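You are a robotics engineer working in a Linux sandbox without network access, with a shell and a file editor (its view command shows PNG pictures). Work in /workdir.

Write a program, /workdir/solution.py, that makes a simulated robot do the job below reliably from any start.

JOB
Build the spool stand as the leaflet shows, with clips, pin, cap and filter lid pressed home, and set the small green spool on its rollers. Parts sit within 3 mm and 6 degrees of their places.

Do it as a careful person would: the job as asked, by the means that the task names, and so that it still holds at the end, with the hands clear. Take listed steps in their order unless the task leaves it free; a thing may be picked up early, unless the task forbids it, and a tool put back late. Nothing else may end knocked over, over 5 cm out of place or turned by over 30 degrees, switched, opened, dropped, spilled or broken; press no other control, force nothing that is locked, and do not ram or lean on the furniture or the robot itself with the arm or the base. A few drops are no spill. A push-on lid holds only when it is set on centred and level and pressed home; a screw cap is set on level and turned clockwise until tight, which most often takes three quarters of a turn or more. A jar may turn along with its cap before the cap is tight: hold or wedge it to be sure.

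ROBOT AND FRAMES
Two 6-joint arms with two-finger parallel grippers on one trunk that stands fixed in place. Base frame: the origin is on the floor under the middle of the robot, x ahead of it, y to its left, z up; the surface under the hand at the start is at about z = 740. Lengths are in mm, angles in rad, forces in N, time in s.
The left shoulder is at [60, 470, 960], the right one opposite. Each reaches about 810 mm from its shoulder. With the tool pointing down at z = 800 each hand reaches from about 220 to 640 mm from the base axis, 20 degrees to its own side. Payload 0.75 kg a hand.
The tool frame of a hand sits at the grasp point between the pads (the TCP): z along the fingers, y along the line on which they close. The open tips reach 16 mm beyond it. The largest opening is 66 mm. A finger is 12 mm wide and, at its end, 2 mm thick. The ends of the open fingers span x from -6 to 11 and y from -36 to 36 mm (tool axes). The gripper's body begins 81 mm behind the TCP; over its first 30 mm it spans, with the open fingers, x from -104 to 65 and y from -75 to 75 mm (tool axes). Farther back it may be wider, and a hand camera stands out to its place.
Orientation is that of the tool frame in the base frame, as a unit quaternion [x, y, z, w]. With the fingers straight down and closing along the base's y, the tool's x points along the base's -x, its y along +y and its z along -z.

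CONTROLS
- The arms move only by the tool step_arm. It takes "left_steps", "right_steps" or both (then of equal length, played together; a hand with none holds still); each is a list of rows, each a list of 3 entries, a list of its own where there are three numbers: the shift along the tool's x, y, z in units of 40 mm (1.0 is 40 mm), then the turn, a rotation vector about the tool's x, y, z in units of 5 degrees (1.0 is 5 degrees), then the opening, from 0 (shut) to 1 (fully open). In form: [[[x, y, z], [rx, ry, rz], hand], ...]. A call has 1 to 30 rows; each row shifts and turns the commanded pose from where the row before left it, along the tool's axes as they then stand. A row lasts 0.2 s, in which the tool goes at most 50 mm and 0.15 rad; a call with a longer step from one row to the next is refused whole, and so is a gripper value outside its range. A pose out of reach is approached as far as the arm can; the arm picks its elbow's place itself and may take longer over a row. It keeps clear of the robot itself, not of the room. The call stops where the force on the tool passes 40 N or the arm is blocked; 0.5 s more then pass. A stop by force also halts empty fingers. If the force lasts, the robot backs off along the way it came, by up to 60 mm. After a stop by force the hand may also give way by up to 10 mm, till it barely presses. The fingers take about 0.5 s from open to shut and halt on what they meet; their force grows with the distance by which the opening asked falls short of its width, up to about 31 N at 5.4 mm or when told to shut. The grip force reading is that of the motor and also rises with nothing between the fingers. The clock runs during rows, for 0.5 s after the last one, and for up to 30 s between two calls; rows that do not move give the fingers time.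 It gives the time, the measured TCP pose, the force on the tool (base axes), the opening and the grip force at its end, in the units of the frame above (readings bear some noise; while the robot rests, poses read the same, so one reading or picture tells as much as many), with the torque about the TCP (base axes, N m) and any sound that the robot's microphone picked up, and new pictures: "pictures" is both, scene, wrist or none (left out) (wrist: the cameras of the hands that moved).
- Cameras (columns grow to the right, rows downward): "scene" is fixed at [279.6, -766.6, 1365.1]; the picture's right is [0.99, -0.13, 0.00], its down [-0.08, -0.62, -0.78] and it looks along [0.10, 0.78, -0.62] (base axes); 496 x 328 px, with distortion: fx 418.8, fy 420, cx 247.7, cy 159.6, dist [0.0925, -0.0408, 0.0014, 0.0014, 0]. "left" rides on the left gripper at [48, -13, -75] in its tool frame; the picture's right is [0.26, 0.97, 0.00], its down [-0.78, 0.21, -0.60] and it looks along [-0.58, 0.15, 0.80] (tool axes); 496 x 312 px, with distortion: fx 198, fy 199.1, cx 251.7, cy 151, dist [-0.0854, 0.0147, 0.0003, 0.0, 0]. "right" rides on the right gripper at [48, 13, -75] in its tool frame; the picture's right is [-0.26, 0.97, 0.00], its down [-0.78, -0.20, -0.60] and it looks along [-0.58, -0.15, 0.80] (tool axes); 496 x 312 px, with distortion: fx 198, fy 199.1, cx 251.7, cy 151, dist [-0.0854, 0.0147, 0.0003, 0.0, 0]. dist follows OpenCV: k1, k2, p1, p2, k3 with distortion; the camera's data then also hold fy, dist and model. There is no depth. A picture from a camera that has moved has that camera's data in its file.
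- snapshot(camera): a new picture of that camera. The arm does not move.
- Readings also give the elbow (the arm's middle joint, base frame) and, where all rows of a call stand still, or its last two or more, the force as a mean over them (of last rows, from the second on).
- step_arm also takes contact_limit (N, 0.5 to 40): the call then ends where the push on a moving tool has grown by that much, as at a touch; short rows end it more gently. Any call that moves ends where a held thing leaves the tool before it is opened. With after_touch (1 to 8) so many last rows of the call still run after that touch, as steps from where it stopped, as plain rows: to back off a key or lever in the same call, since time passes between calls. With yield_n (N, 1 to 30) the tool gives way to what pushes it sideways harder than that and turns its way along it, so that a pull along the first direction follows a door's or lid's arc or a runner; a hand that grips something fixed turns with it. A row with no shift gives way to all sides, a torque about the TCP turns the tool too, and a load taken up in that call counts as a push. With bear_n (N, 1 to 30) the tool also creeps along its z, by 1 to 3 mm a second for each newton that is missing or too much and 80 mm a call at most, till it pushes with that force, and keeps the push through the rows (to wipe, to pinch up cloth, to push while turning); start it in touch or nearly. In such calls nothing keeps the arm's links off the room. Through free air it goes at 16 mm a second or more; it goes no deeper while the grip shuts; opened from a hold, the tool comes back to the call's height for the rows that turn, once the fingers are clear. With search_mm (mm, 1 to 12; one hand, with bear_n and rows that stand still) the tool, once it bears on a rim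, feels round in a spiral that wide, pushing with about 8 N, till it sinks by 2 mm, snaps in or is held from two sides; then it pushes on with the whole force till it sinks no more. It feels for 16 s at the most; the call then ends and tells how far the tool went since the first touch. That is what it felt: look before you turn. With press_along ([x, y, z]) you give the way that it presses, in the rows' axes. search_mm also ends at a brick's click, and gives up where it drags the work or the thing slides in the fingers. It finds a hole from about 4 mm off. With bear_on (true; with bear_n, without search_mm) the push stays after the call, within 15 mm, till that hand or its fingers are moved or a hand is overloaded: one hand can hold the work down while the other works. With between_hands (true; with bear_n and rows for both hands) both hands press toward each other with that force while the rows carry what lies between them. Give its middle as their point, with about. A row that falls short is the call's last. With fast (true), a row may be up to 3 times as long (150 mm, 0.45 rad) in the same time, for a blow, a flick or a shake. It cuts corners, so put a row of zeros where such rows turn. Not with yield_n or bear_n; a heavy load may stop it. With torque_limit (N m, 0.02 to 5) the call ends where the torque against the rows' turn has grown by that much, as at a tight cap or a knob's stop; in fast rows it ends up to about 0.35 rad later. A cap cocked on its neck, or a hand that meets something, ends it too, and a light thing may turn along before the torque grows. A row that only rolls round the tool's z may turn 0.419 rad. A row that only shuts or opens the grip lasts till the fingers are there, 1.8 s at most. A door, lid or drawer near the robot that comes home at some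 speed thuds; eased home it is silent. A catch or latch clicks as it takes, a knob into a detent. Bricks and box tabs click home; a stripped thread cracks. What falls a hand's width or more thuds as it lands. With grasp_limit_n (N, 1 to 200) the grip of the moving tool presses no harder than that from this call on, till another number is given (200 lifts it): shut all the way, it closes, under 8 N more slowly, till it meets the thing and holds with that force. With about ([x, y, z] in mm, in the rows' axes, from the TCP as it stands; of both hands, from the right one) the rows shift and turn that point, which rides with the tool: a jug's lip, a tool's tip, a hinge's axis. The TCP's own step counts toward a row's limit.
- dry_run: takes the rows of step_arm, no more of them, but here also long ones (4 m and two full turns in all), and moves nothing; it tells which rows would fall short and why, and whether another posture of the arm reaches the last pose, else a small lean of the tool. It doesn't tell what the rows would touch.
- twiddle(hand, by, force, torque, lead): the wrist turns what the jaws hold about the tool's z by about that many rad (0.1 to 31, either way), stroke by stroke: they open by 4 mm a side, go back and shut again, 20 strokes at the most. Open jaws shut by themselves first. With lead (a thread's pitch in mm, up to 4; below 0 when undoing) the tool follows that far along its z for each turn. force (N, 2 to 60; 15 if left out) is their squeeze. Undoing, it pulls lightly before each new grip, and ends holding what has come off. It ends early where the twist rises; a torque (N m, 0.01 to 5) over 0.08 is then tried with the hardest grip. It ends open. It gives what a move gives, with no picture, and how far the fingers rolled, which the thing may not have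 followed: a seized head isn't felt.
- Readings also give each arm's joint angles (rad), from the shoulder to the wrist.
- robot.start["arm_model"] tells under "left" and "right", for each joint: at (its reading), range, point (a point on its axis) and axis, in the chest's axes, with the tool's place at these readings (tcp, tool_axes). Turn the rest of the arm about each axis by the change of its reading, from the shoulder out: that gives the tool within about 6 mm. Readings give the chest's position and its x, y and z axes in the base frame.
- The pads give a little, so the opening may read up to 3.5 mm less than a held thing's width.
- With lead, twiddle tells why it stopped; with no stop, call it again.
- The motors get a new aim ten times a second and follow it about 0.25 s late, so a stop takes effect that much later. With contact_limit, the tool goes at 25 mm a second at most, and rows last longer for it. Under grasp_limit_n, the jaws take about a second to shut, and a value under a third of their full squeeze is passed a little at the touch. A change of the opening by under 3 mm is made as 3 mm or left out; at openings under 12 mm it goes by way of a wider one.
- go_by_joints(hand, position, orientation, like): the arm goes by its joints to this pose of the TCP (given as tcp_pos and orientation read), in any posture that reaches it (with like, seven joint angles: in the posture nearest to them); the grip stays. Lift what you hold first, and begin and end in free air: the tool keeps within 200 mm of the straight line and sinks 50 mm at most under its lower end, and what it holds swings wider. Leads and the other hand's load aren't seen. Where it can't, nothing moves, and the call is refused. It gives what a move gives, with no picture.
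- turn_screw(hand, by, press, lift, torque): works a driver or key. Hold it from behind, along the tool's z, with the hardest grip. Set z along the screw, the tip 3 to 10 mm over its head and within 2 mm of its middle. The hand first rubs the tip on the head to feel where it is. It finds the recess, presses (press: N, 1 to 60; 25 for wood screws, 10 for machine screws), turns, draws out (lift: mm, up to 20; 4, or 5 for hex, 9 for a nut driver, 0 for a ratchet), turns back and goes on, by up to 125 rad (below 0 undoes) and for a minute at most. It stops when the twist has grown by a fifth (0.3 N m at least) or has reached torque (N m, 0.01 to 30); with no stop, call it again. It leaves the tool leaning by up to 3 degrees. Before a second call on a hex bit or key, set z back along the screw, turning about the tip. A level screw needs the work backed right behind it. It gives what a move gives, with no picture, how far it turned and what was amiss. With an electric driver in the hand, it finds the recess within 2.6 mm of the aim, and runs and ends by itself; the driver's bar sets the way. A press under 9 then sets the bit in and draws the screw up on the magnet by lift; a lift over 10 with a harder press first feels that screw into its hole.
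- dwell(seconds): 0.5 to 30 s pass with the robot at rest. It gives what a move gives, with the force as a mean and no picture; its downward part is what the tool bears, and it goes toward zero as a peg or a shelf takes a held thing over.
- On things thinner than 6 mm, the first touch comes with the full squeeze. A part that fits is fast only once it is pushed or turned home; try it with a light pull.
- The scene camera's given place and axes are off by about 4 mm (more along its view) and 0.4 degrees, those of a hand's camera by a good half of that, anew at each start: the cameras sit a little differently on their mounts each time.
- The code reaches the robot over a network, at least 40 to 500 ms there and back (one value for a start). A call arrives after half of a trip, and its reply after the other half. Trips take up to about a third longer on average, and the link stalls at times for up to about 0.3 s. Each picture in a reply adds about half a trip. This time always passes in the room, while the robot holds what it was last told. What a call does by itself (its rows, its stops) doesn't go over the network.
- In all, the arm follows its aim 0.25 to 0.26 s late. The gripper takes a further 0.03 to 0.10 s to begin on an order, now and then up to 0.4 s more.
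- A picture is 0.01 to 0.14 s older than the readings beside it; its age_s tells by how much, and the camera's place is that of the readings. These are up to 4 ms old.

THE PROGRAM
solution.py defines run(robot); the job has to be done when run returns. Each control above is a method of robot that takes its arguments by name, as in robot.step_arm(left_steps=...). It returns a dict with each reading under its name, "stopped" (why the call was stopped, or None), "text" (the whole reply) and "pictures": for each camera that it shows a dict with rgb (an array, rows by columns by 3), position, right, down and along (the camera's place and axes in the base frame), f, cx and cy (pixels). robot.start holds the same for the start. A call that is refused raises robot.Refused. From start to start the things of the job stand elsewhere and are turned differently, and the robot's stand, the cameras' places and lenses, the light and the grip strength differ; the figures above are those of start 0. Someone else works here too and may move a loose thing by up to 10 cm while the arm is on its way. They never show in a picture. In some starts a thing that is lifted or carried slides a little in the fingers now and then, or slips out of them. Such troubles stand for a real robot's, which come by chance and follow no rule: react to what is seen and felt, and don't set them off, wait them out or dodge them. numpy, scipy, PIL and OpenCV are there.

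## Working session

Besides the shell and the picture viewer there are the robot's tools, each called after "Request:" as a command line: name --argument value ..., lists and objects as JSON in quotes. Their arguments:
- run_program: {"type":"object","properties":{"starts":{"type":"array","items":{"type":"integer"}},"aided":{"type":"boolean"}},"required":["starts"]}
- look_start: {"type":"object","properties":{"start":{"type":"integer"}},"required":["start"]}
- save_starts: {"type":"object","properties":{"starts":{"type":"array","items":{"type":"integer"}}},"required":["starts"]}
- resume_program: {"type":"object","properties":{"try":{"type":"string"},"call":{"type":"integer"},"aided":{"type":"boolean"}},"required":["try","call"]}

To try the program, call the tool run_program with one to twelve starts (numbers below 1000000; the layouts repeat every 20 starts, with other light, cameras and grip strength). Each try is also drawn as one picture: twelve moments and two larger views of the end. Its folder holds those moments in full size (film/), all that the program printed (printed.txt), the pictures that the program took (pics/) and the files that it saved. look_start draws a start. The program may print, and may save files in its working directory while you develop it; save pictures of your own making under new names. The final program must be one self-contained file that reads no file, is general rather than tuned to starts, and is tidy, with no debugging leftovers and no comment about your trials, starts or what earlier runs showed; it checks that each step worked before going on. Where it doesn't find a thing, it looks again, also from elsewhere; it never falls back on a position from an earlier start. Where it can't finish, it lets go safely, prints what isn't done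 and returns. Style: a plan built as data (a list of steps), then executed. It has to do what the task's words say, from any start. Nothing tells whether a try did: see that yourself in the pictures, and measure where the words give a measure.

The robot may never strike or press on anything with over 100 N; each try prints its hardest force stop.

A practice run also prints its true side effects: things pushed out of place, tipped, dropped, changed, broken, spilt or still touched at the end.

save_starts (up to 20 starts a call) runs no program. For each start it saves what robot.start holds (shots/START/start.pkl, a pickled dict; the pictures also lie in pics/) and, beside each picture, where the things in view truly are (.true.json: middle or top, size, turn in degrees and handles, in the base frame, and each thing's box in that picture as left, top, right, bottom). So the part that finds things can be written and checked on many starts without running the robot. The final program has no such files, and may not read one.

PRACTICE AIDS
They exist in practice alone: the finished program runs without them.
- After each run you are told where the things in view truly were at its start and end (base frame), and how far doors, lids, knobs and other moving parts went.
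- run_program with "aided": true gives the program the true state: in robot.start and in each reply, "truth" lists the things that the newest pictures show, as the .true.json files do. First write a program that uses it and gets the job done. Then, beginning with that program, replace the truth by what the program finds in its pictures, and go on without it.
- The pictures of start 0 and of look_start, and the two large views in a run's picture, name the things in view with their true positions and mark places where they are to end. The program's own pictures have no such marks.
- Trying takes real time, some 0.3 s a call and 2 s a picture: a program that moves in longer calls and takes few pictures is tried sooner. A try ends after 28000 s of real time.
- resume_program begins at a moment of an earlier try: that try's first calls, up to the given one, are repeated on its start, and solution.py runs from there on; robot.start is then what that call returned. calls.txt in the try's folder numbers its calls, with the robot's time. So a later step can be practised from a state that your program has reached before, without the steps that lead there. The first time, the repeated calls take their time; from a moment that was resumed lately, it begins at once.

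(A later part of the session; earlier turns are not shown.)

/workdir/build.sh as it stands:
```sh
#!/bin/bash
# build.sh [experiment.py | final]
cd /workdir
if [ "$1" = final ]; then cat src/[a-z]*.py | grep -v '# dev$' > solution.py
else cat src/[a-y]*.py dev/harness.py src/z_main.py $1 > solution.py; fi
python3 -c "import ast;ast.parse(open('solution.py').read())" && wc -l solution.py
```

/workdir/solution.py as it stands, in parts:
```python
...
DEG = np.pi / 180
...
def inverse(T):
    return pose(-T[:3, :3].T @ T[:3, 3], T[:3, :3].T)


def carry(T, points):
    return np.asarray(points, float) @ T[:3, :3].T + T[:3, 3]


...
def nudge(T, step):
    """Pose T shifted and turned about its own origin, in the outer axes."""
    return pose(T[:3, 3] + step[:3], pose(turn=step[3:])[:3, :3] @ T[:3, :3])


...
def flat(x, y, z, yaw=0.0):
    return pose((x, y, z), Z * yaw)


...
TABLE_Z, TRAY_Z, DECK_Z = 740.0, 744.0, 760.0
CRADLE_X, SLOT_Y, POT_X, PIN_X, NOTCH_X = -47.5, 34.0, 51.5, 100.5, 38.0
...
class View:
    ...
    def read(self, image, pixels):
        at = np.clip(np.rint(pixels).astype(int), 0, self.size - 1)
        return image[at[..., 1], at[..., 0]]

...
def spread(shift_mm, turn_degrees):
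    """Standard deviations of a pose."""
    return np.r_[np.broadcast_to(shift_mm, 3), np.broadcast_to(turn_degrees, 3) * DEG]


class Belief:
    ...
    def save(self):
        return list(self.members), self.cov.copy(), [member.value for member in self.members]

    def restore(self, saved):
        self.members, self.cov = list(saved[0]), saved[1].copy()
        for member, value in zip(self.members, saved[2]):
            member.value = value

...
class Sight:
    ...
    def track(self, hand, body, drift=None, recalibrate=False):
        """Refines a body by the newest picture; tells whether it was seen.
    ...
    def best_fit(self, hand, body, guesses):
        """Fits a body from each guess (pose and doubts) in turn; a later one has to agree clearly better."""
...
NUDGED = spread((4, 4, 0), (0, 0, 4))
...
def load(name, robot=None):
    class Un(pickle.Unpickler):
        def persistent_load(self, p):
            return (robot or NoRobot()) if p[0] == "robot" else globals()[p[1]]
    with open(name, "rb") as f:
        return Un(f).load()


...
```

```bash
cd /workdir && cat src/i_sight.py
```

```text
# ---------------------------------------------------------------- seeing

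RESTING = spread((25, 25, 0.3), (0.2, 0.2, 10))
FALLEN = spread((25, 25, 7), (3, 3, 10))
SHOVED = spread((25, 25, 0), (0, 0, 10))
PINCH = np.array([5.4, 0.0, 7.0])
SLIPS = [(0.8, 0.3, 0), *[(1, 0.5, way * swing) for swing in (10, 20, 32, 45) for way in (1, -1)],
         (4, 0.5, 0), (10, 6, 0)]
LEANS = [np.array([np.cos(a), np.sin(a), 0]) * lean * DEG for lean in (10, 20) for a in np.arange(10) * 36 * DEG]
LEAST_AGREEMENT = {"base": 0.8, "holder": 0.6, "pin": 0.6}
LEAST_MERIT = {"holder": 0.3}
FARTHEST_MOVE, GREATEST_SURPRISE = 160.0, 45.0
WORK_ZONE = np.array([[230, -620], [680, 680]])


class Sight:
    """Finds things in the hands' pictures, and refines their poses together with the arms' calibration."""

    def __init__(self, belief, hands):
        self.belief, self.vacated, self.fallen = belief, [], set()
        self.fingers = [finger for hand in hands for finger in hand.fingers]
        self.worth = 0  # dev

    @property
    def bodies(self):
        return [member for member in self.belief.members if isinstance(member, Body) and member.kind]

    def of_kind(self, kind):
        return [body for body in self.bodies if body.kind == kind]

    def placed(self, hand, first):
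        """All shapes in the camera's frame, that of the given body first."""
        to_camera = inverse(hand.camera.pose)
        others = [body for body in self.bodies + self.fingers if body is not first]
        return [(body.shape, to_camera @ body.pose) for body in [first] + others]

    @staticmethod
    def mask_fingers(hand, parts=(FINGER_ROOT,)):
        hand.view.hidden[:] = 0
        for tip in hand.fingers[:2]:
            for points in parts:
                corners = carry(inverse(hand.camera.value) @ tip.value, points * (1, tip.kind[1], 1))
                hand.view.hide(corners[ConvexHull(points).simplices], 2)

    def mask_whole_fingers(self, hand):
        self.mask_fingers(hand, (FINGER_ROOT, np.vstack([FINGER_TIP, FINGER_WAIST])))

    def solve(self, hand, sightings, rounds, scale):
        """Gauss-Newton steps on what the picture shows; returns the information about all estimates."""
        for _ in range(rounds):
            matrix, pull = self.prior.copy(), -self.prior @ self.moved
            for body, edges in sightings:
                miss, slopes = edges.misses(hand.view, inverse(hand.camera.pose) @ body.pose)
                weight = edges.strength / (1 + (miss / scale) ** 2) / max(0.6, scale) ** 2
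                slopes = np.c_[slopes, edges.outward]
                H, g = slopes.T @ (slopes * weight[:, None]), slopes.T @ (weight * miss)
                bloom = H[:6, 6] / (H[6, 6] + 0.35 ** -2)
                A = self.belief.slopes(hand.camera, body)
                matrix += A.T @ (H[:6, :6] - np.outer(bloom, H[6, :6])) @ A
                pull += A.T @ (g[:6] - bloom * g[6])
            step = np.linalg.solve(matrix, pull)
            self.belief.correct(step)
            self.moved += step
        return matrix

    def fit(self, hand, patches, reach):
        """Pulls bodies onto their patches and then onto their edges; returns how well the worst one agrees."""
        self.prior, self.moved = np.linalg.inv(self.belief.cov), np.zeros(len(self.belief.cov))
        sightings = [(body, Edges(np.tile(patch.point, (2, 1)), np.eye(2), np.zeros(2), strength=np.full(2, 8.0),
                                  found=np.tile(patch.pixel, (2, 1)))) for body, patch in patches.items() if patch]
        matrix = self.solve(hand, sightings, 3, 6.0)
        for reach in [*np.geomspace(reach, 2, 1 + round(1.5 * np.log2(reach / 2))), 2]:
            sightings = []
            for body in patches:
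                placed = self.placed(hand, body)
                sightings.append((body, visible_edges(hand.view, placed, 0)))
                if len(sightings[-1][1].points) < 8:
                    return 0.0
                sightings[-1][1].search(hand.view, placed[0][1], reach)
            matrix = self.solve(hand, sightings, 3, 0.22 * reach)
        cov = np.linalg.inv(matrix)
        self.belief.cov = (cov + cov.T) / 2
        if self.moved @ self.prior @ self.moved > GREATEST_SURPRISE:
            return 0.0
        return min(edges.agreement(hand.view, inverse(hand.camera.pose) @ body.pose) for body, edges in sightings)

    def blur(self, hand, body):
        """How uncertain the place of a body in the picture is, in pixels."""
        middle = carry(inverse(hand.camera.pose) @ body.pose, body.shape.middle)
        slopes = np.c_[np.eye(3), -skew(middle)] @ self.belief.slopes(hand.camera, body)
        across = (np.eye(3) - np.outer(unit(middle), unit(middle))) @ slopes
        return np.sqrt(np.trace(across @ self.belief.cov @ across.T)) * hand.view.focal[0] / max(middle[2], 30)

    def calibrate_camera(self, hand):
        """Places the camera on the hand by the tips of the empty fingers; tells whether they showed clearly."""
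        self.mask_fingers(hand)
        saved = self.belief.save()
        patches = {tip: match_patch(hand.view, self.placed(hand, tip), 0, 16) for tip in hand.fingers[:2]}
        if all(patches.values()) and self.fit(hand, patches, 5) > 0.75:
            return True
        self.belief.restore(saved)
        return False

    def track(self, hand, body, drift=None, recalibrate=False):
        """Refines a body by the newest picture; tells whether it was seen.

        Where that explains the picture better, the body may have drifted, or the arm's calibration be wrong.
        """
        doubts = [{}] + [{body: drift}] * (drift is not None)
        if recalibrate:
            doubts.append({hand.offsets: OFFSET_SIGMA, **{b: SHOVED / 3 for b in self.bodies if b.carrier is None}})
        return self.best_fit(hand, body, [(body.value, doubt) for doubt in doubts])

    def track_load(self, hand, body):
        """Tracks a held part, which may have slid or swung between the pads."""
        guesses = [(body.value, {})]
        for slide, aside, swing in SLIPS:
            T = shift(*PINCH) @ spin(Y, swing * DEG) @ shift(*-PINCH) @ body.value
            swung = np.r_[np.cross(Y, T[:3, 3] - PINCH), Y] * 5 * DEG
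            sunk = np.r_[hand.pose[2, :3] * (slide, 0, slide), 0, 0, 0]
            guesses.append((T, {body: np.vstack([np.diag(spread((aside, 0.1, aside), 0.3)), swung, sunk])}))
        return self.best_fit(hand, body, guesses)

    def track_seated(self, hand, body, seat, play):
        """Tracks a part that has been left in its seat, where it may also stand higher than believed, or lean."""
        likely = [(body.value, {body: play}), (shift(z=5) @ body.value, {body: play}),
                  (body.value, {body: spread(3, 5)})]
        likely += [(seat @ T, {body: spread((3, 1, 0.7), 1.5)}) for T in ASKEW.get(body.kind, ())]
        leaning = [(nudge(seat, np.r_[10 * Z, lean]), {body: play}) for lean in LEANS]
        return self.best_fit(hand, body, likely) or self.best_fit(hand, body, leaning)

    def best_fit(self, hand, body, guesses):
        """Fits a body from each guess (pose and doubts) in turn; a later one has to agree clearly better."""
        self.worth = 0  # dev
        if hand.view is None:
            return False
        self.mask_fingers(hand)
        saved = best = self.belief.save()
        needed, expected = LEAST_AGREEMENT.get(body.kind, 0.5), self.edge_count(hand, body)
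        for body.value, doubts in guesses:
            for member, sigma in doubts.items():
                self.belief.doubt(member, sigma)
            agreement = self.follow(hand, body) * min(1.0, 1.2 * self.edge_count(hand, body) / expected)
            if agreement > needed:
                best, needed = self.belief.save(), agreement + 0.08
                self.worth = agreement  # dev
                if hand.offsets in doubts: log('recalibrated %.2f' % agreement)  # dev
            self.belief.restore(saved)
            if needed > 0.95:
                break
        self.belief.restore(best)
        body.sightings += best is not saved
        return best is not saved

    def edge_count(self, hand, body):
        return 1 + len(visible_edges(hand.view, self.placed(hand, body), 0).points)

    def follow(self, hand, body):
        """Fits a body from where it is believed to be; the base's edges count even where shade hides its colour."""
        blur = self.blur(hand, body)
        patch = match_patch(hand.view, self.placed(hand, body), 0, min(3 * blur + 4, 60))
        if patch.overlap > 0.3 and patch.area > 25:
            return self.fit(hand, {body: patch if blur > 2.5 else None}, np.clip(2 * blur + 2, 3, patch.reach))
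        return self.fit(hand, {body: None}, min(2 * blur + 3, 10)) if body.kind == "base" and patch else 0.0

    def missing(self, hand, body):
        """Whether the picture plainly shows that a body is not where it is believed to be."""
        if hand.view is None:
            return False
        self.mask_whole_fingers(hand)
        patch = match_patch(hand.view, self.placed(hand, body), 0, min(3 * self.blur(hand, body) + 4, 30))
        return patch.area > 60 and patch.share > 0.6 and patch.overlap < 0.25

    def crowded(self, body):
        """Whether a body stands where another one is, or a supposed holder where the tray has held another part."""
        taken = [(other.position, 28 if body.kind == "holder" else 14) for other in self.bodies
                 if other is not body and other.carrier is not body] + self.vacated * (body.kind == "holder")
        return any(np.linalg.norm((place - body.position)[:2]) < radius for place, radius in taken)

    def blobs(self, hand, kind):
        """Middle, area and some rays of each blob in the picture that has this kind's colour; steel shows by shade."""
        self.mask_whole_fingers(hand)
        colour = SHAPES[kind].colour.replace("steel", "black")
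        mask = np.uint8((hand.view.labels == COLOUR[colour]) & (hand.view.hidden == 0))
        _, blobs, stats, middles = cv2.connectedComponentsWithStats(
            cv2.morphologyEx(mask, cv2.MORPH_OPEN, np.ones((2 if colour == "black" else 3,) * 2)))
        for blob in 1 + np.argsort(-stats[1:, 4])[:30]:
            area = stats[blob, 4]
            yield middles[blob], area, hand.view.rays(np.argwhere(blobs == blob)[::1 + area // 100, ::-1])

    def discover(self, hand, kinds):
        """Takes in the things of these kinds, all of one colour, that show in the picture and are not known yet."""
        for pixel, area, rays in self.blobs(hand, kinds[0]):
            to_camera = inverse(hand.camera.pose)
            _, _, owner, colour = cast([(body.shape, to_camera @ body.pose) for body in self.bodies], rays)
            explained = colour == COLOUR[SHAPES[kinds[0]].colour] if self.fallen & set(kinds) else owner >= 0
            if explained.mean() < 0.3:
                self.locate(hand, [Body(kind, np.eye(4)) for kind in kinds], pixel, area)

    def relocate(self, hand, body):
        """Seeks a body all over the picture; tells whether it was found."""
        return any(self.locate(hand, [body], pixel, area) for pixel, area, _ in self.blobs(hand, body.kind))

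    def locate(self, hand, bodies, pixel, area):
        """Places whichever of the bodies best explains a blob; tells whether any of them does."""
        saved = best = self.belief.save()
        most, before = LEAST_MERIT.get(bodies[0].kind, 0.5), bodies[0].position
        for body in bodies:
            fallen = body.kind in self.fallen
            for body.value, patch in [guess for attitude in [np.eye(4)] + TOPPLED.get(body.kind, []) * fallen
                                      for guess in self.guesses(hand, body, attitude, pixel, area)]:
                self.belief.reset(body, FALLEN if fallen else RESTING)
                agreement = self.fit(hand, {body: patch}, patch.reach)
                patch = match_patch(hand.view, self.placed(hand, body), 0, 1)
                if (agreement > LEAST_AGREEMENT.get(body.kind, 0.5) and agreement * patch.overlap > most
                        and patch.share > 0.5 and not self.crowded(body)
                        and not (body.sightings and np.linalg.norm(body.position - before) > FARTHEST_MOVE)):
                    most, best = agreement * patch.overlap, self.belief.save()
                    found = body.kind, body.position, '%.2f %.2f' % (agreement, patch.overlap)  # dev
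                self.belief.restore(saved)
        self.belief.restore(best)
        if best is not saved: log('found', *found)  # dev
        return best is not saved

    def guesses(self, hand, body, attitude, pixel, area):
        """The likeliest poses in which a body, resting in this attitude, could make a blob of colour."""
        kind, shape, view, camera = body.kind, body.shape, hand.view, hand.camera.pose
        height = (TABLE_Z if kind == "base" else TRAY_Z) - carry(attitude, shape.corners)[:, 2].min()
        bulk = carry(attitude, shape.solids[0].at[2, 3] * Z)
        ray = camera[:3, :3] @ view.rays(pixel)
        distance = (height + bulk[2] - camera[2, 3]) / min(ray[2], -1e-3)
        x, y, _ = camera[:3, 3] + ray * distance
        radius = shape.radius * view.focal[0] / distance
        in_zone = (WORK_ZONE[0] < (x, y)).all() and ((x, y) < WORK_ZONE[1]).all()
        if not (in_zone and 0.03 < area / radius ** 2 < 8 and distance < (600 if kind == "base" else 380)):
            return []
        if kind == "holder":
            ring = pixel + 1.1 * radius * np.array([[np.cos(a), np.sin(a)] for a in np.arange(40) * 9 * DEG])
            disc = view.read(view.labels, pixel + np.linspace(0, 1.1, 12)[:, None, None] * (ring - pixel))
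            if (np.mean(view.shows(ring) & (view.read(view.labels, ring) == COLOUR["grey"])) < 0.7
                    or np.mean(disc > COLOUR["wood"]) > 0.02):
                return []
        guesses = []
        for yaw in range(0, 360 if tilt(attitude) else SYMMETRY.get(kind, 1), 30 if kind == "clip" else 15):
            body.value = flat(x, y, height, yaw * DEG) @ shift(*-bulk[:2]) @ attitude
            guesses.append((body.value, match_patch(view, self.placed(hand, body), 0, 4 + 0.5 * radius)))
        guesses.sort(key=lambda guess: -guess[1].overlap)
        return [guess for guess in guesses[:4 if kind == "base" or tilt(attitude) else 2] if guess[1].overlap > 0.3]
```

```bash
cd /workdir && cat src/g_belief.py && ls tmp | head -150 && ls runs/080_*/v*_clip_eased.pkl | wc -l && nproc
```

```text
# ---------------------------------------------------------------- estimates


def spread(shift_mm, turn_degrees):
    """Standard deviations of a pose."""
    return np.r_[np.broadcast_to(shift_mm, 3), np.broadcast_to(turn_degrees, 3) * DEG]


class Belief:
    """One joint Gaussian over the errors of all estimates, six numbers each."""

    def __init__(self):
        self.members, self.cov = [], np.zeros((0, 0))

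    def slot(self, member):
        start = 6 * self.members.index(member)
        return slice(start, start + 6)

    def reset(self, member, sigma):
        """Forgets what was known of a member, or takes it in."""
        if member not in self.members:
            self.members.append(member)
            self.cov = np.pad(self.cov, (0, 6))
        self.fade(member, 0.0)
        self.doubt(member, sigma)

    def fade(self, member, kept):
        self.cov[self.slot(member)] *= kept
        self.cov[:, self.slot(member)] *= kept

    def doubt(self, member, sigma):
        """Adds uncertainty, given as standard deviations or as rows of independent shifts and turns."""
        rows = np.diag(sigma) if np.ndim(sigma) == 1 else sigma
        self.cov[self.slot(member), self.slot(member)] += rows.T @ rows

    def drop(self, member):
        kept = np.delete(np.arange(len(self.cov)), self.slot(member))
        self.cov = self.cov[np.ix_(kept, kept)]
        self.members.remove(member)

    def hand_over(self, body, carrier):
        """From now on the body moves with another carrier."""
        twists, T = self.twists(body), body.pose
        body.carrier, body.value = carrier, T if carrier is None else inverse(carrier.pose) @ T
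        change = np.eye(len(self.cov))
        change[self.slot(body)] = np.linalg.solve(body.twists()[0][1], twists - self.twists(carrier))
        self.cov = change @ self.cov @ change.T

    def correct(self, step):
        for member, part in zip(self.members, step.reshape(-1, 6)):
            member.correct(part)

    def save(self):
        return list(self.members), self.cov.copy(), [member.value for member in self.members]

    def restore(self, saved):
        self.members, self.cov = list(saved[0]), saved[1].copy()
        for member, value in zip(self.members, saved[2]):
            member.value = value

    def twists(self, thing):
        """The twist of a body or hand in the base frame by each of the estimated numbers."""
        twists = np.zeros((6, len(self.cov)))
        while thing is not None:
            for member, part in thing.twists():
                if member in self.members:
                    twists[:, self.slot(member)] += part
            thing = thing.carrier
        return twists

    def slopes(self, camera, body):
        """The twist of a body in a camera's frame by each of the estimated numbers."""
        return adjoint(inverse(camera.pose)) @ (self.twists(body) - self.twists(camera))


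def adjoint(T):
    """Takes twists (shift of the origin, turn) out of the frame that T places."""
    return np.block([[T[:3, :3], skew(T[:3, 3]) @ T[:3, :3]], [np.zeros((3, 3)), T[:3, :3]]])


@dataclass(eq=False)
class Angles:
    """What has to be added to an arm's joint readings."""
    value: np.ndarray

    def correct(self, step):
        self.value = self.value + step


@dataclass(eq=False)
class Body:
    """A thing with its pose in the frame of what carries it: a hand, another body, or None for the room."""
    kind: object
    value: np.ndarray
    carrier: object = None
    sightings: int = 0

    @property
    def pose(self):
        return self.value if self.carrier is None else self.carrier.pose @ self.value

    @property
    def position(self):
        return self.pose[:3, 3]

    @property
    def upright(self):
        return tilt(self.pose) < 45 * DEG

    @property
    def shape(self):
        return SHAPES[self.kind]

    def correct(self, step):
        self.value = nudge(self.value, step)

    def twists(self):
        return [(self, adjoint(self.pose @ pose(turn=self.value[:3, :3].T)))]


a.png
after.py
b.png
bias.py
bloom.py
c_start20_v0211.pkl
c_start20_v0212.pkl
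c_start20_v0216.pkl
c_start20_v0220.pkl
c_start20_v0226.pkl
c_start20_v0236.pkl
c_start20_v0245.pkl
c_start20_v0255.pkl
c_start23_v0226.pkl
c_start23_v0227.pkl
c_start23_v0231.pkl
c_start23_v0235.pkl
c_start23_v0239.pkl
c_start23_v0243.pkl
c_start23_v0247.pkl
c_start23_v0252.pkl
cal.pkl
cal1.py
cal2.py
cl.py
col.py
crop.py
d1.py
d2.py
depth.py
e1.py
e2.py
e3.py
e4.py
ed.py
edge.py
ent.py
entry.py
final.py
fing.py
fl.sh
grid.py
lag.py
lag2.py
layouts.pkl
lint.py
m.png
m.py
m2.png
m2.py
m_fit_069.py
maps.png
maps.py
margins.py
measure.py
mont.png
mont.py
moved.py
o.png
o_t24_v0106.png
o_t27_v0212.png
p1.py
p2.py
p3.py
pitch.py
pitch2.py
probe.py
probe_h.py
probe_truth.py
r1.py
reach.py
rect.py
replay.py
retries.py
s0.txt
s1.txt
scenes.png
seat.py
seated.py
slips.py
sp.py
srch.py
sum.py
survey.py
synth.py
synth2.py
synth_0.pkl
synth_100.pkl
t.py
t1.py
t10.py
t2.py
t3.py
t4.py
t5.py
t6.py
t7.py
t8.py
t9.py
top.py
tr.py
tri.py
votes.png
votes.py
w
wad.py
watch.py
wrap.py
x_awk.py
x_clip.py
x_clip2.py
x_wad.py
113
2
```

```bash
cd /workdir && cat src/d_shapes.py src/a_head.py
```

```text
# ---------------------------------------------------------------- the parts

TABLE_Z, TRAY_Z, DECK_Z = 740.0, 744.0, 760.0
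CRADLE_X, SLOT_Y, POT_X, PIN_X, NOTCH_X = -47.5, 34.0, 51.5, 100.5, 38.0
FINGER_TIP = np.array([[10.4, -0.1, 15.3], [0.4, -0.1, 15.3], [10.4, 1.7, 15.3], [0.4, 1.7, 15.3]])
FINGER_WAIST = np.array([[23.5, 5.7, -44], [-21.1, 5.9, -44], [21.8, 28.6, -44], [-10, 20, -44]])
ROOT_PROFILE = (24, -43), (29, -47), (28.5, -52), (17.5, -72), (-3, -72), (-21, -55), (-20, -43)
FINGER_ROOT = np.array([[x, y, z] for x, z in ROOT_PROFILE for y in (8 + x / 7.5, 27.2)])


def rounded_plate(x, y, z, corner, **more):
    posts = [post(2 * corner, z, u * (x - corner), v * (y - corner), **more) for u in (1, -1) for v in (1, -1)]
    return [box(both(x), both(y - corner), z, **more), box(both(x - corner), both(y), z, **more)] + posts


def make_shapes():
    """Wheels have their origin on their axis, the base on its top face, the others in the middle of their foot."""
    hole = dict(cut=True, edges="top")
    neck = (FINGER_TIP + FINGER_WAIST) / 2
    fingers = {(name, side): Shape("black", [Hull(np.vstack(ends) * (1, side, 1))])
               for name, ends in (("tip", (FINGER_TIP, neck)), ("blade", (neck, FINGER_WAIST))) for side in (1, -1)}
    return {
        **fingers,
        "base": Shape("white", rounded_plate(122.5, 50, (-20, 0), 10.5, edges="top") + [
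            box((CRADLE_X - 50, CRADLE_X + 50), (y - 4.2, y + 4.2), (-14, 0), **hole) for y in both(SLOT_Y)] + [
            post(31, (-14, 0), POT_X, **hole), post(8.6, (-14, 0), PIN_X, **hole)]),
        "cheek": Shape("orange", [box(both(49.5), both(3.8), (0, 52))] + [
            box((x - 4.4, x + 4.4), both(3.8), (30.7, 52), cut=True) for x in both(NOTCH_X)]),
        "roller": Shape("purple", [shaft(22, both(25.5)), shaft(28, (25.5, 28.5)), shaft(28, (-28.5, -25.5)),
                                   shaft(8, both(40), colour="steel", edges="none")]),
        "clip": Shape("blue", [box(both(8.6), both(6.8), (12, 23.8)), box(both(4.2), both(3.6), (0, 12), edges="none"),
                               box(both(8.6), (4, 6.8), (10, 12)), box(both(8.6), (-6.8, -4), (10, 12))]),
        "pot": Shape("teal", [post(30, (0, 34)), post(24, (10, 34), **hole)]),
        "wad": Shape("yellow", [post(21.6, (0, 28)), post(18, (28, 30), edges="top")]),
        "lid": Shape("teal", [post(36, (0, 16))]),
        "pin": Shape("steel", [post(8, (0.5, 39.2)), post(7.4, (39.2, 40), colour="black", edges="top")]),
        "holder": Shape("steel", [box(both(7), both(7), (0, 12), colour="grey"), post(8, (0, 39.2)),
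                                  box(both(4.9), both(4.9), (11, 12.05), colour="black", edges="top")]),
        "pulley": Shape("red", [post(32, (0, 3.6)), post(26, (3.6, 10.4)), post(32, (10.4, 14)),
                                post(9, (0, 14), **hole)]),
        "cap": Shape("yellow", [post(16, (0, 14)), post(14.4, (14, 15), edges="top")]),
        "spool": Shape("green", [shaft(140, (19.5, 22.5), colour="black"), shaft(140, (-22.5, -19.5), colour="black"),
                                 shaft(128, both(19.5), edges="none")]),
    }


SHAPES = make_shapes()
SYMMETRY = {"base": 360, "cheek": 180, "roller": 180, "clip": 180, "spool": 180, "holder": 90}
# The attitudes, besides the upright one, in which a part that has fallen tends to lie.
TOPPLED = {"cheek": [spin(X, 90 * DEG)], "clip": [spin(axis, 90 * DEG) for axis in (X, Y)],
           "spool": [spin(X, angle * DEG) for angle in (90, 70)]}
# How a part comes to rest in its seat when one of its ends has missed it.
ASKEW = {"cheek": [shift(4 * end, 0, 7.3) @ spin(Y, -8.4 * end * DEG) for end in (1, -1)]}


"""Builds the spool stand with two arms, guided by the hand cameras.

Lengths are in mm, angles in rad unless a name says degrees; poses are 4x4 matrices.
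"""
from collections import Counter
from contextlib import suppress
from dataclasses import dataclass
from functools import partial

import cv2
import numpy as np
from scipy import ndimage, sparse
from scipy.sparse.csgraph import dijkstra
from scipy.spatial import ConvexHull, KDTree
from scipy.spatial.transform import Rotation

# ---------------------------------------------------------------- poses

DEG = np.pi / 180
X, Y, Z = np.eye(3)


def pose(position=(0, 0, 0), turn=(0, 0, 0)):
    """A pose from a position and a rotation vector or matrix."""
    turn = np.asarray(turn, float)
    T = np.eye(4)
    T[:3, :3] = turn if turn.ndim == 2 else cv2.Rodrigues(turn)[0]
    T[:3, 3] = position
    return T


def shift(x=0.0, y=0.0, z=0.0):
    return pose((x, y, z))


def spin(axis, angle):
    return pose(turn=np.asarray(axis, float) * angle)


def inverse(T):
    return pose(-T[:3, :3].T @ T[:3, 3], T[:3, :3].T)


def carry(T, points):
    return np.asarray(points, float) @ T[:3, :3].T + T[:3, 3]


def rotvec(T):
    return Rotation.from_matrix(T[:3, :3]).as_rotvec()


def gap(A, B):
    """Shift and turn, in the outer axes, that take pose A to pose B."""
    return np.r_[B[:3, 3] - A[:3, 3], rotvec(B[:3, :3] @ A[:3, :3].T)]


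def nudge(T, step):
    """Pose T shifted and turned about its own origin, in the outer axes."""
    return pose(T[:3, 3] + step[:3], pose(turn=step[3:])[:3, :3] @ T[:3, :3])


def heading(T):
    return np.arctan2(T[1, 0], T[0, 0])


def tilt(T):
    """The angle between a pose's z axis and the vertical."""
    return np.arccos(np.clip(T[2, 2], -1, 1))


def flat(x, y, z, yaw=0.0):
    return pose((x, y, z), Z * yaw)


def wrap(angle, period=2 * np.pi):
    return (angle + period / 2) % period - period / 2


def skew(v):
    return np.cross(np.eye(3), v)


def unit(v):
    return v / np.maximum(np.linalg.norm(v, axis=-1, keepdims=True), 1e-12)
```

```bash
cd /workdir && head -20 tmp/seated.py && cat > tmp/tip.py <<'EOF'
import glob, sys
exec(open('/workdir/solution.py').read().split('def carry_out')[0])
rows = []
def roller_rise(shop, hand, body, spot, lift, mode):
    belief, sight = shop.belief, shop.sight
    saved, seat = belief.save(), body.value
    out = (spot - seat[:3, 3]) * (1, 1, 0)
    tip = np.r_[Z, np.cross(out, Z) / (out @ out)] / 2
    if mode == 0:
        guesses = [(g, {body: spread(1, 1.5)}) for g in (seat, nudge(seat, tip * lift))]
    elif mode == 1:
        guesses = [(nudge(seat, tip * r), {body: np.vstack([np.diag(spread(0.5, 0.5)), tip * 4])}) for r in (0, 4, 8)]
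    elif mode == 2:
        guesses = [(nudge(seat, tip * r), {body: np.vstack([np.diag(spread((0.5, 1, 0.2), 0.3)), tip * 6])}) for r in (3,)]
    sight.best_fit(hand, body, guesses)
    rise = (carry(body.value @ inverse(seat), spot) - spot)[2]
    w = sight.worth
    belief.restore(saved)
    return rise, w
for f in sorted(glob.glob('runs/080_*/v*_clip_eased.pkl')):
    shop = load(f)
    hand = next(h for h in shop.hands.values() if any(b.carrier is h and b.kind == 'clip' for b in shop.sight.bodies))
    clip = next(b for b in shop.sight.bodies if b.carrier is hand and b.kind == 'clip')
    T = hand.reply.get('truth') or []
    b = [t for t in T if t['name'] == 'spool stand base']
    if not b: continue
    B = inverse(flat(*b[0]['centre'][:2], DECK_Z, b[0]['yaw'] * DEG))
    p = (inverse(shop.base.pose) @ clip.pose)[:3, 3]
    s = np.array([CRADLE_X + NOTCH_X * np.sign(p[0] - CRADLE_X), SLOT_Y * np.sign(p[1]), 26])
    near = lambda name, p: min(((carry(B, np.array(t['centre'])) - p, t) for t in T if t['name'] == name), key=lambda a: np.linalg.norm(a[0]), default=(np.full(3, 99.), {}))
    k, r = near('side cheek', np.array([CRADLE_X, s[1], 12])), near('spool roller', np.array([s[0], 0, 20]))
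    if k[0][2] < -5: continue
    roller = min((b for b in shop.seats if b.kind == 'roller'), key=lambda b: np.linalg.norm((b.value[:3, 3] - s)))
    shop.sight.track(hand, shop.base, NUDGED)
    res = [roller_rise(shop, hand, roller, s, 8, m) for m in (0, 1, 2)]
    print(f[9:28], 'TRUE cheek %.0f roller %.0f tilt %s' % (k[0][2], r[0][2], r[1].get('tilt')), ' | '.join('%5.1f (%.2f)' % x for x in res), '<<<' * (r[0][2] > 0.8), flush=True)
EOF
./build.sh && time python3 tmp/tip.py
```

```text
import sys,glob,pickle,os,io,contextlib
os.environ['OMP_NUM_THREADS']=os.environ['OPENBLAS_NUM_THREADS']='1'
src=''.join(open(f).read() for f in sorted(glob.glob('/workdir/src/[a-y]*.py'))+['/workdir/dev/harness.py','/workdir/src/z_main.py'])
exec(src)
def job(f):
    shop=load(f);TAPS[:]=[NoRobot()];hand=shop.hands[shop.working]
    body=[b for b in shop.sight.bodies if b.kind=='cheek' and b.carrier is shop.base and b not in shop.seats][0]
    seat=min([s for y in both(SLOT_Y) for s in CHEEK.seats((CRADLE_X,y,-14))],key=lambda s:np.linalg.norm(gap(s,body.value)*(1,1,1,30,30,30)))
    before=gap(seat,body.value);out=[]
    shop.belief.reset(body,spread(.5,.5));body.value=seat
    saved=shop.belief.save()
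    for g in [(seat,{body:IN_SOCKET})]+[(seat @ T, {body: spread((3, 1, 0.7), 1.5)}) for T in ASKEW['cheek']]:
        shop.sight.best_fit(hand,body,[g]);out.append('%.2f z%.1f p%.1f'%(shop.sight.worth,gap(seat,body.value)[2],gap(seat,body.value)[4]/DEG));shop.belief.restore(saved)
    shop.sight.track_seated(hand,body,seat,0,IN_SOCKET)
    return f[-38:-15],out,fmt(gap(seat,body.value))
from multiprocessing import Pool
for r in Pool(2).map(job,[f for p in sys.argv[1].split(',') for f in sorted(glob.glob(f'/workdir/runs/{p}*/v*cheek_left.pkl'))]): print(*r)
2404 solution.pyTraceback (most recent call last):
  File "/workdir/tmp/tip.py", line 36, in <module>
    print(f[9:28], 'TRUE cheek %.0f roller %.0f tilt %s' % (k[0][2], r[0][2], r[1].get('tilt')), ' | '.join('%5.1f (%.2f)' % x for x in res), '<<<' * (r[0][2] > 0.8), flush=True)
                                                                                                                                              ~~~~~~^~~~~~~~~~~~~~~~~
TypeError: can't multiply sequence by non-int of type 'numpy.bool'

real	0m2.863s
user	0m3.242s
sys	0m0.129s
```

```bash
cd /workdir && sed -i "s/'<<<' \* (r\[0\]\[2\] > 0.8)/'<<<' * int(r[0][2] > 0.8)/" tmp/tip.py && sed -i '1a import os; os.environ["OMP_NUM_THREADS"]=os.environ["OPENBLAS_NUM_THREADS"]="1"' tmp/tip.py && time python3 tmp/tip.py
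```

```text
start580/v0123_clip TRUE cheek 0 roller 0 tilt 90  -0.8 (0.67) |  -1.6 (0.76) |  -1.0 (0.69) 
start580/v0131_clip TRUE cheek 0 roller 0 tilt 90  -0.9 (0.67) |  -2.0 (0.74) |  -1.9 (0.73) 
start580/v0139_clip TRUE cheek 5 roller 2 tilt 86   0.9 (0.86) |   1.1 (0.86) |   3.8 (0.73) <<<
start580/v0158_clip TRUE cheek 8 roller 5 tilt 97   5.3 (0.94) |   7.4 (0.94) |   7.7 (0.94) <<<
start580/v0163_clip TRUE cheek 0 roller 0 tilt 90   0.3 (0.73) |   0.3 (0.79) |   0.5 (0.73) 
start580/v0170_clip TRUE cheek 0 roller 0 tilt 90   0.0 (0.70) |   0.3 (0.75) |  -0.1 (0.72) 
start580/v0203_clip TRUE cheek 5 roller 3 tilt 94   2.7 (0.77) |   5.7 (0.78) |   7.1 (0.76) <<<
start580/v0208_clip TRUE cheek 0 roller 0 tilt 90   0.4 (0.77) |   0.5 (0.77) |   0.3 (0.77) 
start580/v0213_clip TRUE cheek 0 roller 0 tilt 90   0.4 (0.77) |   1.0 (0.77) |   1.2 (0.74) 
start580/v0220_clip TRUE cheek 0 roller 0 tilt 90   0.1 (0.60) |   0.5 (0.70) |   0.9 (0.65) 
start580/v0225_clip TRUE cheek 0 roller 0 tilt 90   0.7 (0.74) |   0.8 (0.77) |   0.9 (0.78) 
start580/v0230_clip TRUE cheek 0 roller 0 tilt 90   0.6 (0.76) |   1.0 (0.74) |   0.8 (0.77) 
start580/v0235_clip TRUE cheek 0 roller 0 tilt 90   1.8 (0.62) |   0.7 (0.75) |   0.5 (0.73) 
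start580/v0244_clip TRUE cheek 6 roller 4 tilt 96   3.3 (0.78) |   7.3 (0.69) |   7.6 (0.71) <<<
start580/v0264_clip TRUE cheek 0 roller 0 tilt 90  -1.3 (0.90) |  -2.8 (0.90) |   1.2 (0.71) 
start580/v0270_clip TRUE cheek 0 roller 0 tilt 90   0.6 (0.76) |   1.4 (0.78) |   1.2 (0.76) 
start580/v0277_clip TRUE cheek 7 roller 3 tilt 85   2.7 (0.90) |   4.3 (0.90) |   5.4 (0.85) <<<
start581/v0119_clip TRUE cheek 0 roller 0 tilt 90   0.2 (0.93) |   0.5 (0.94) |   0.8 (0.94) 
start581/v0124_clip TRUE cheek 0 roller 0 tilt 90  -0.2 (0.98) |   0.2 (0.96) |   0.6 (0.95) 
start581/v0132_clip TRUE cheek 0 roller 0 tilt 90  -0.2 (0.97) |   0.0 (0.98) |   0.6 (0.96) 
start581/v0165_clip TRUE cheek 0 roller 0 tilt 90   0.4 (0.95) |   0.3 (0.95) |   0.0 (0.95) 
start581/v0170_clip TRUE cheek 0 roller 0 tilt 90   0.6 (0.95) |   0.3 (0.94) |   0.2 (0.95) 
start581/v0179_clip TRUE cheek 3 roller 1 tilt 92   2.1 (0.94) |   2.9 (0.95) |   2.7 (0.94) <<<
start581/v0196_clip TRUE cheek 4 roller 2 tilt 93   1.7 (0.91) |   2.6 (0.92) |   3.6 (0.84) <<<
start583/v0117_clip TRUE cheek 0 roller 0 tilt 90  -0.9 (0.76) |  -1.7 (0.83) |  -1.3 (0.81) 
start583/v0123_clip TRUE cheek 0 roller 0 tilt 90  -0.9 (0.73) |  -1.5 (0.74) |  -1.1 (0.75) 
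start583/v0150_clip TRUE cheek 5 roller 2 tilt 94   2.2 (0.87) |   2.7 (0.88) |   3.0 (0.88) <<<
start583/v0156_clip TRUE cheek 0 roller 0 tilt 90   0.1 (0.76) |   0.3 (0.77) |  -0.1 (0.77) 
start583/v0181_clip TRUE cheek 0 roller 0 tilt 90   0.9 (0.73) |   1.7 (0.70) |   1.8 (0.71) 
start583/v0186_clip TRUE cheek 0 roller 0 tilt 90   1.2 (0.70) |   1.3 (0.67) |   1.3 (0.68) 
start583/v0191_clip TRUE cheek 0 roller 0 tilt 90   1.1 (0.69) |   1.3 (0.72) |   1.1 (0.68) 
start583/v0196_clip TRUE cheek 0 roller 0 tilt 90   1.1 (0.74) |   1.0 (0.70) |   1.1 (0.73) 
start583/v0201_clip TRUE cheek 0 roller 0 tilt 90   0.9 (0.73) |   0.9 (0.73) |   0.8 (0.74) 
start583/v0226_clip TRUE cheek 0 roller 0 tilt 90   0.7 (0.74) |   1.3 (0.75) |   1.4 (0.75) 
start583/v0235_clip TRUE cheek 0 roller 0 tilt 90  -1.4 (0.91) |  -0.8 (0.88) |   2.2 (0.79) 
start585/v0117_clip TRUE cheek 0 roller 0 tilt 90  -1.3 (0.80) |  -0.6 (0.81) |  -0.6 (0.82) 
start585/v0122_clip TRUE cheek 0 roller 0 tilt 90  -0.6 (0.79) |  -0.6 (0.78) |  -0.9 (0.81) 
start585/v0206_clip TRUE cheek 0 roller 0 tilt 90  -1.0 (0.92) |  -1.6 (0.87) |   1.5 (0.85) 
start585/v0232_clip TRUE cheek 0 roller 0 tilt 90  -1.5 (0.93) |  -1.5 (0.95) |  -1.3 (0.95) 
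start585/v0241_clip TRUE cheek 0 roller 0 tilt 90  -1.5 (1.00) |  -1.5 (0.99) |  -1.2 (0.96) 
start586/v0146_clip TRUE cheek 0 roller 0 tilt 90  -0.2 (0.76) |   0.4 (0.76) |  -0.3 (0.77) 
start586/v0155_clip TRUE cheek 0 roller 0 tilt 90  -0.5 (0.75) |  -0.7 (0.78) |  -0.7 (0.78) 
start586/v0172_clip TRUE cheek 7 roller 4 tilt 85   3.9 (0.87) |   6.6 (0.87) |   5.3 (0.81) <<<
start586/v0191_clip TRUE cheek 0 roller 0 tilt 90   0.1 (0.82) |   0.4 (0.83) |   0.0 (0.84) 
start586/v0200_clip TRUE cheek 0 roller 0 tilt 90  -0.2 (0.89) |   0.0 (0.88) |  -0.5 (0.89) 
start586/v0232_clip TRUE cheek 0 roller 0 tilt 90   0.5 (0.81) |   0.7 (0.82) |   0.7 (0.83) 
start586/v0237_clip TRUE cheek 0 roller 0 tilt 90   0.7 (0.81) |   1.2 (0.78) |   1.0 (0.80) 
start586/v0242_clip TRUE cheek 0 roller 0 tilt 90   0.7 (0.80) |   0.8 (0.85) |   0.6 (0.87) 
start586/v0247_clip TRUE cheek 0 roller 0 tilt 90   0.5 (0.81) |   1.8 (0.84) |   0.4 (0.81) 
start586/v0253_clip TRUE cheek 0 roller 0 tilt 90   0.8 (0.70) |   1.3 (0.66) |   1.2 (0.74) 
start586/v0261_clip TRUE cheek 7 roller 4 tilt 96   2.8 (0.85) |   8.2 (0.73) |   8.3 (0.71) <<<
start586/v0277_clip TRUE cheek 0 roller 0 tilt 90   0.1 (0.80) |   0.4 (0.80) |   0.5 (0.81) 
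start586/v0282_clip TRUE cheek 0 roller 0 tilt 90   0.3 (0.79) |   0.5 (0.77) |   0.4 (0.78) 
start586/v0291_clip TRUE cheek 0 roller 0 tilt 90   0.4 (0.86) |   0.6 (0.85) |   0.7 (0.85) 
start586/v0296_clip TRUE cheek 0 roller 0 tilt 90   0.8 (0.85) |   0.9 (0.85) |   1.2 (0.83) 
start588/v0131_clip TRUE cheek 0 roller 0 tilt 90  -0.8 (0.64) |  -1.6 (0.71) |  -1.2 (0.69) 
start588/v0137_clip TRUE cheek 0 roller 0 tilt 90  -1.0 (0.80) |  -1.7 (0.83) |  -1.4 (0.83) 
start588/v0164_clip TRUE cheek 0 roller 0 tilt 90  -0.3 (0.78) |  -0.5 (0.77) |  -0.4 (0.77) 
start588/v0169_clip TRUE cheek 0 roller 0 tilt 90  -0.3 (0.79) |  -0.7 (0.79) |  -0.5 (0.80) 
start588/v0186_clip TRUE cheek 0 roller 0 tilt 90  -0.4 (0.75) |  -0.7 (0.75) |  -0.6 (0.74) 
start588/v0203_clip TRUE cheek 1 roller 1 tilt 91   0.6 (0.82) |   0.7 (0.80) |   0.9 (0.79) <<<
start588/v0219_clip TRUE cheek 0 roller 0 tilt 90   0.7 (0.80) |   1.1 (0.84) |   0.9 (0.81) 
start588/v0228_clip TRUE cheek 0 roller 0 tilt 90   0.9 (0.66) |   1.3 (0.78) |   1.3 (0.79) 
start588/v0233_clip TRUE cheek 0 roller 0 tilt 90   1.1 (0.59) |   1.4 (0.75) |   1.4 (0.77) 
start588/v0242_clip TRUE cheek 9 roller 5 tilt 98   5.7 (0.78) |   9.5 (0.70) |  10.1 (0.80) <<<
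start588/v0258_clip TRUE cheek 2 roller 1 tilt 88   2.6 (0.79) |   3.3 (0.76) |   3.3 (0.75) <<<
start588/v0266_clip TRUE cheek 0 roller 0 tilt 90  -1.2 (0.85) |  -1.5 (0.86) |   1.2 (0.82) 
start588/v0271_clip TRUE cheek 0 roller 0 tilt 90  -1.9 (0.90) |  -2.0 (0.89) |   1.3 (0.86) 
start590/v0126_clip TRUE cheek 7 roller 3 tilt 86   2.9 (0.95) |   4.4 (0.93) |   3.8 (0.95) <<<
start590/v0135_clip TRUE cheek 0 roller 0 tilt 90  -0.1 (0.96) |  -0.1 (0.96) |  -0.0 (0.96) 
start590/v0162_clip TRUE cheek 0 roller 0 tilt 90  -0.7 (0.93) |  -0.9 (0.93) |  -1.1 (0.92) 
start590/v0171_clip TRUE cheek 0 roller 0 tilt 90  -0.5 (0.93) |  -0.6 (0.93) |  -0.6 (0.94) 
start590/v0176_clip TRUE cheek 0 roller 0 tilt 90  -0.7 (0.91) |  -0.7 (0.93) |  -0.7 (0.93) 
start590/v0201_clip TRUE cheek 0 roller 0 tilt 90   2.6 (0.78) |   3.1 (0.78) |   3.1 (0.79) 
start590/v0209_clip TRUE cheek 0 roller 0 tilt 90   1.7 (0.61) |   1.8 (0.75) |   2.1 (0.66) 
start590/v0217_clip TRUE cheek 4 roller 3 tilt 94   3.7 (0.74) |   6.5 (0.72) |   6.7 (0.72) <<<
start590/v0235_clip TRUE cheek 0 roller 0 tilt 90   0.6 (0.74) |   1.0 (0.75) |   0.3 (0.75) 
start590/v0242_clip TRUE cheek 0 roller 0 tilt 90  -0.4 (0.87) |  -0.3 (0.85) |   3.2 (0.69) 
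start590/v0247_clip TRUE cheek 0 roller 0 tilt 90   1.0 (0.88) |   1.6 (0.86) |   2.5 (0.82) 
start590/v0274_clip TRUE cheek 7 roller 4 tilt 84   3.3 (0.92) |   8.7 (0.83) |   9.2 (0.77) <<<
start591/v0119_clip TRUE cheek 0 roller 0 tilt 90  -0.4 (0.73) |  -1.5 (0.83) |  -0.7 (0.75) 
start591/v0125_clip TRUE cheek 0 roller 0 tilt 90  -0.4 (0.78) |  -1.6 (0.83) |  -0.7 (0.79) 
start591/v0133_clip TRUE cheek 3 roller 2 tilt 87   1.2 (0.78) |   1.3 (0.80) |   1.7 (0.79) <<<
start591/v0147_clip TRUE cheek 0 roller 0 tilt 90  -0.1 (0.83) |  -0.7 (0.78) |  -0.1 (0.85) 
start591/v0153_clip TRUE cheek 0 roller 0 tilt 90  -0.2 (0.74) |  -0.5 (0.71) |  -0.1 (0.71) 
start591/v0180_clip TRUE cheek 0 roller 0 tilt 90   2.6 (0.82) |   0.7 (0.78) |   4.7 (0.80) 
start591/v0187_clip TRUE cheek 0 roller 0 tilt 90   0.9 (0.75) |   0.8 (0.85) |   0.4 (0.79) 
start591/v0192_clip TRUE cheek 0 roller 0 tilt 90   0.6 (0.77) |   1.3 (0.87) |   0.5 (0.81) 
start591/v0215_clip TRUE cheek 0 roller 0 tilt 90   1.5 (0.85) |   0.1 (0.80) |   1.3 (0.84) 
start591/v0222_clip TRUE cheek 0 roller 0 tilt 90   1.3 (0.82) |   2.0 (0.83) |   2.0 (0.83) 
start591/v0230_clip TRUE cheek 7 roller 4 tilt 84   2.2 (0.92) |   5.7 (0.93) |   8.0 (0.88) <<<
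real	1m53.990s
user	1m52.159s
sys	0m0.202s
```

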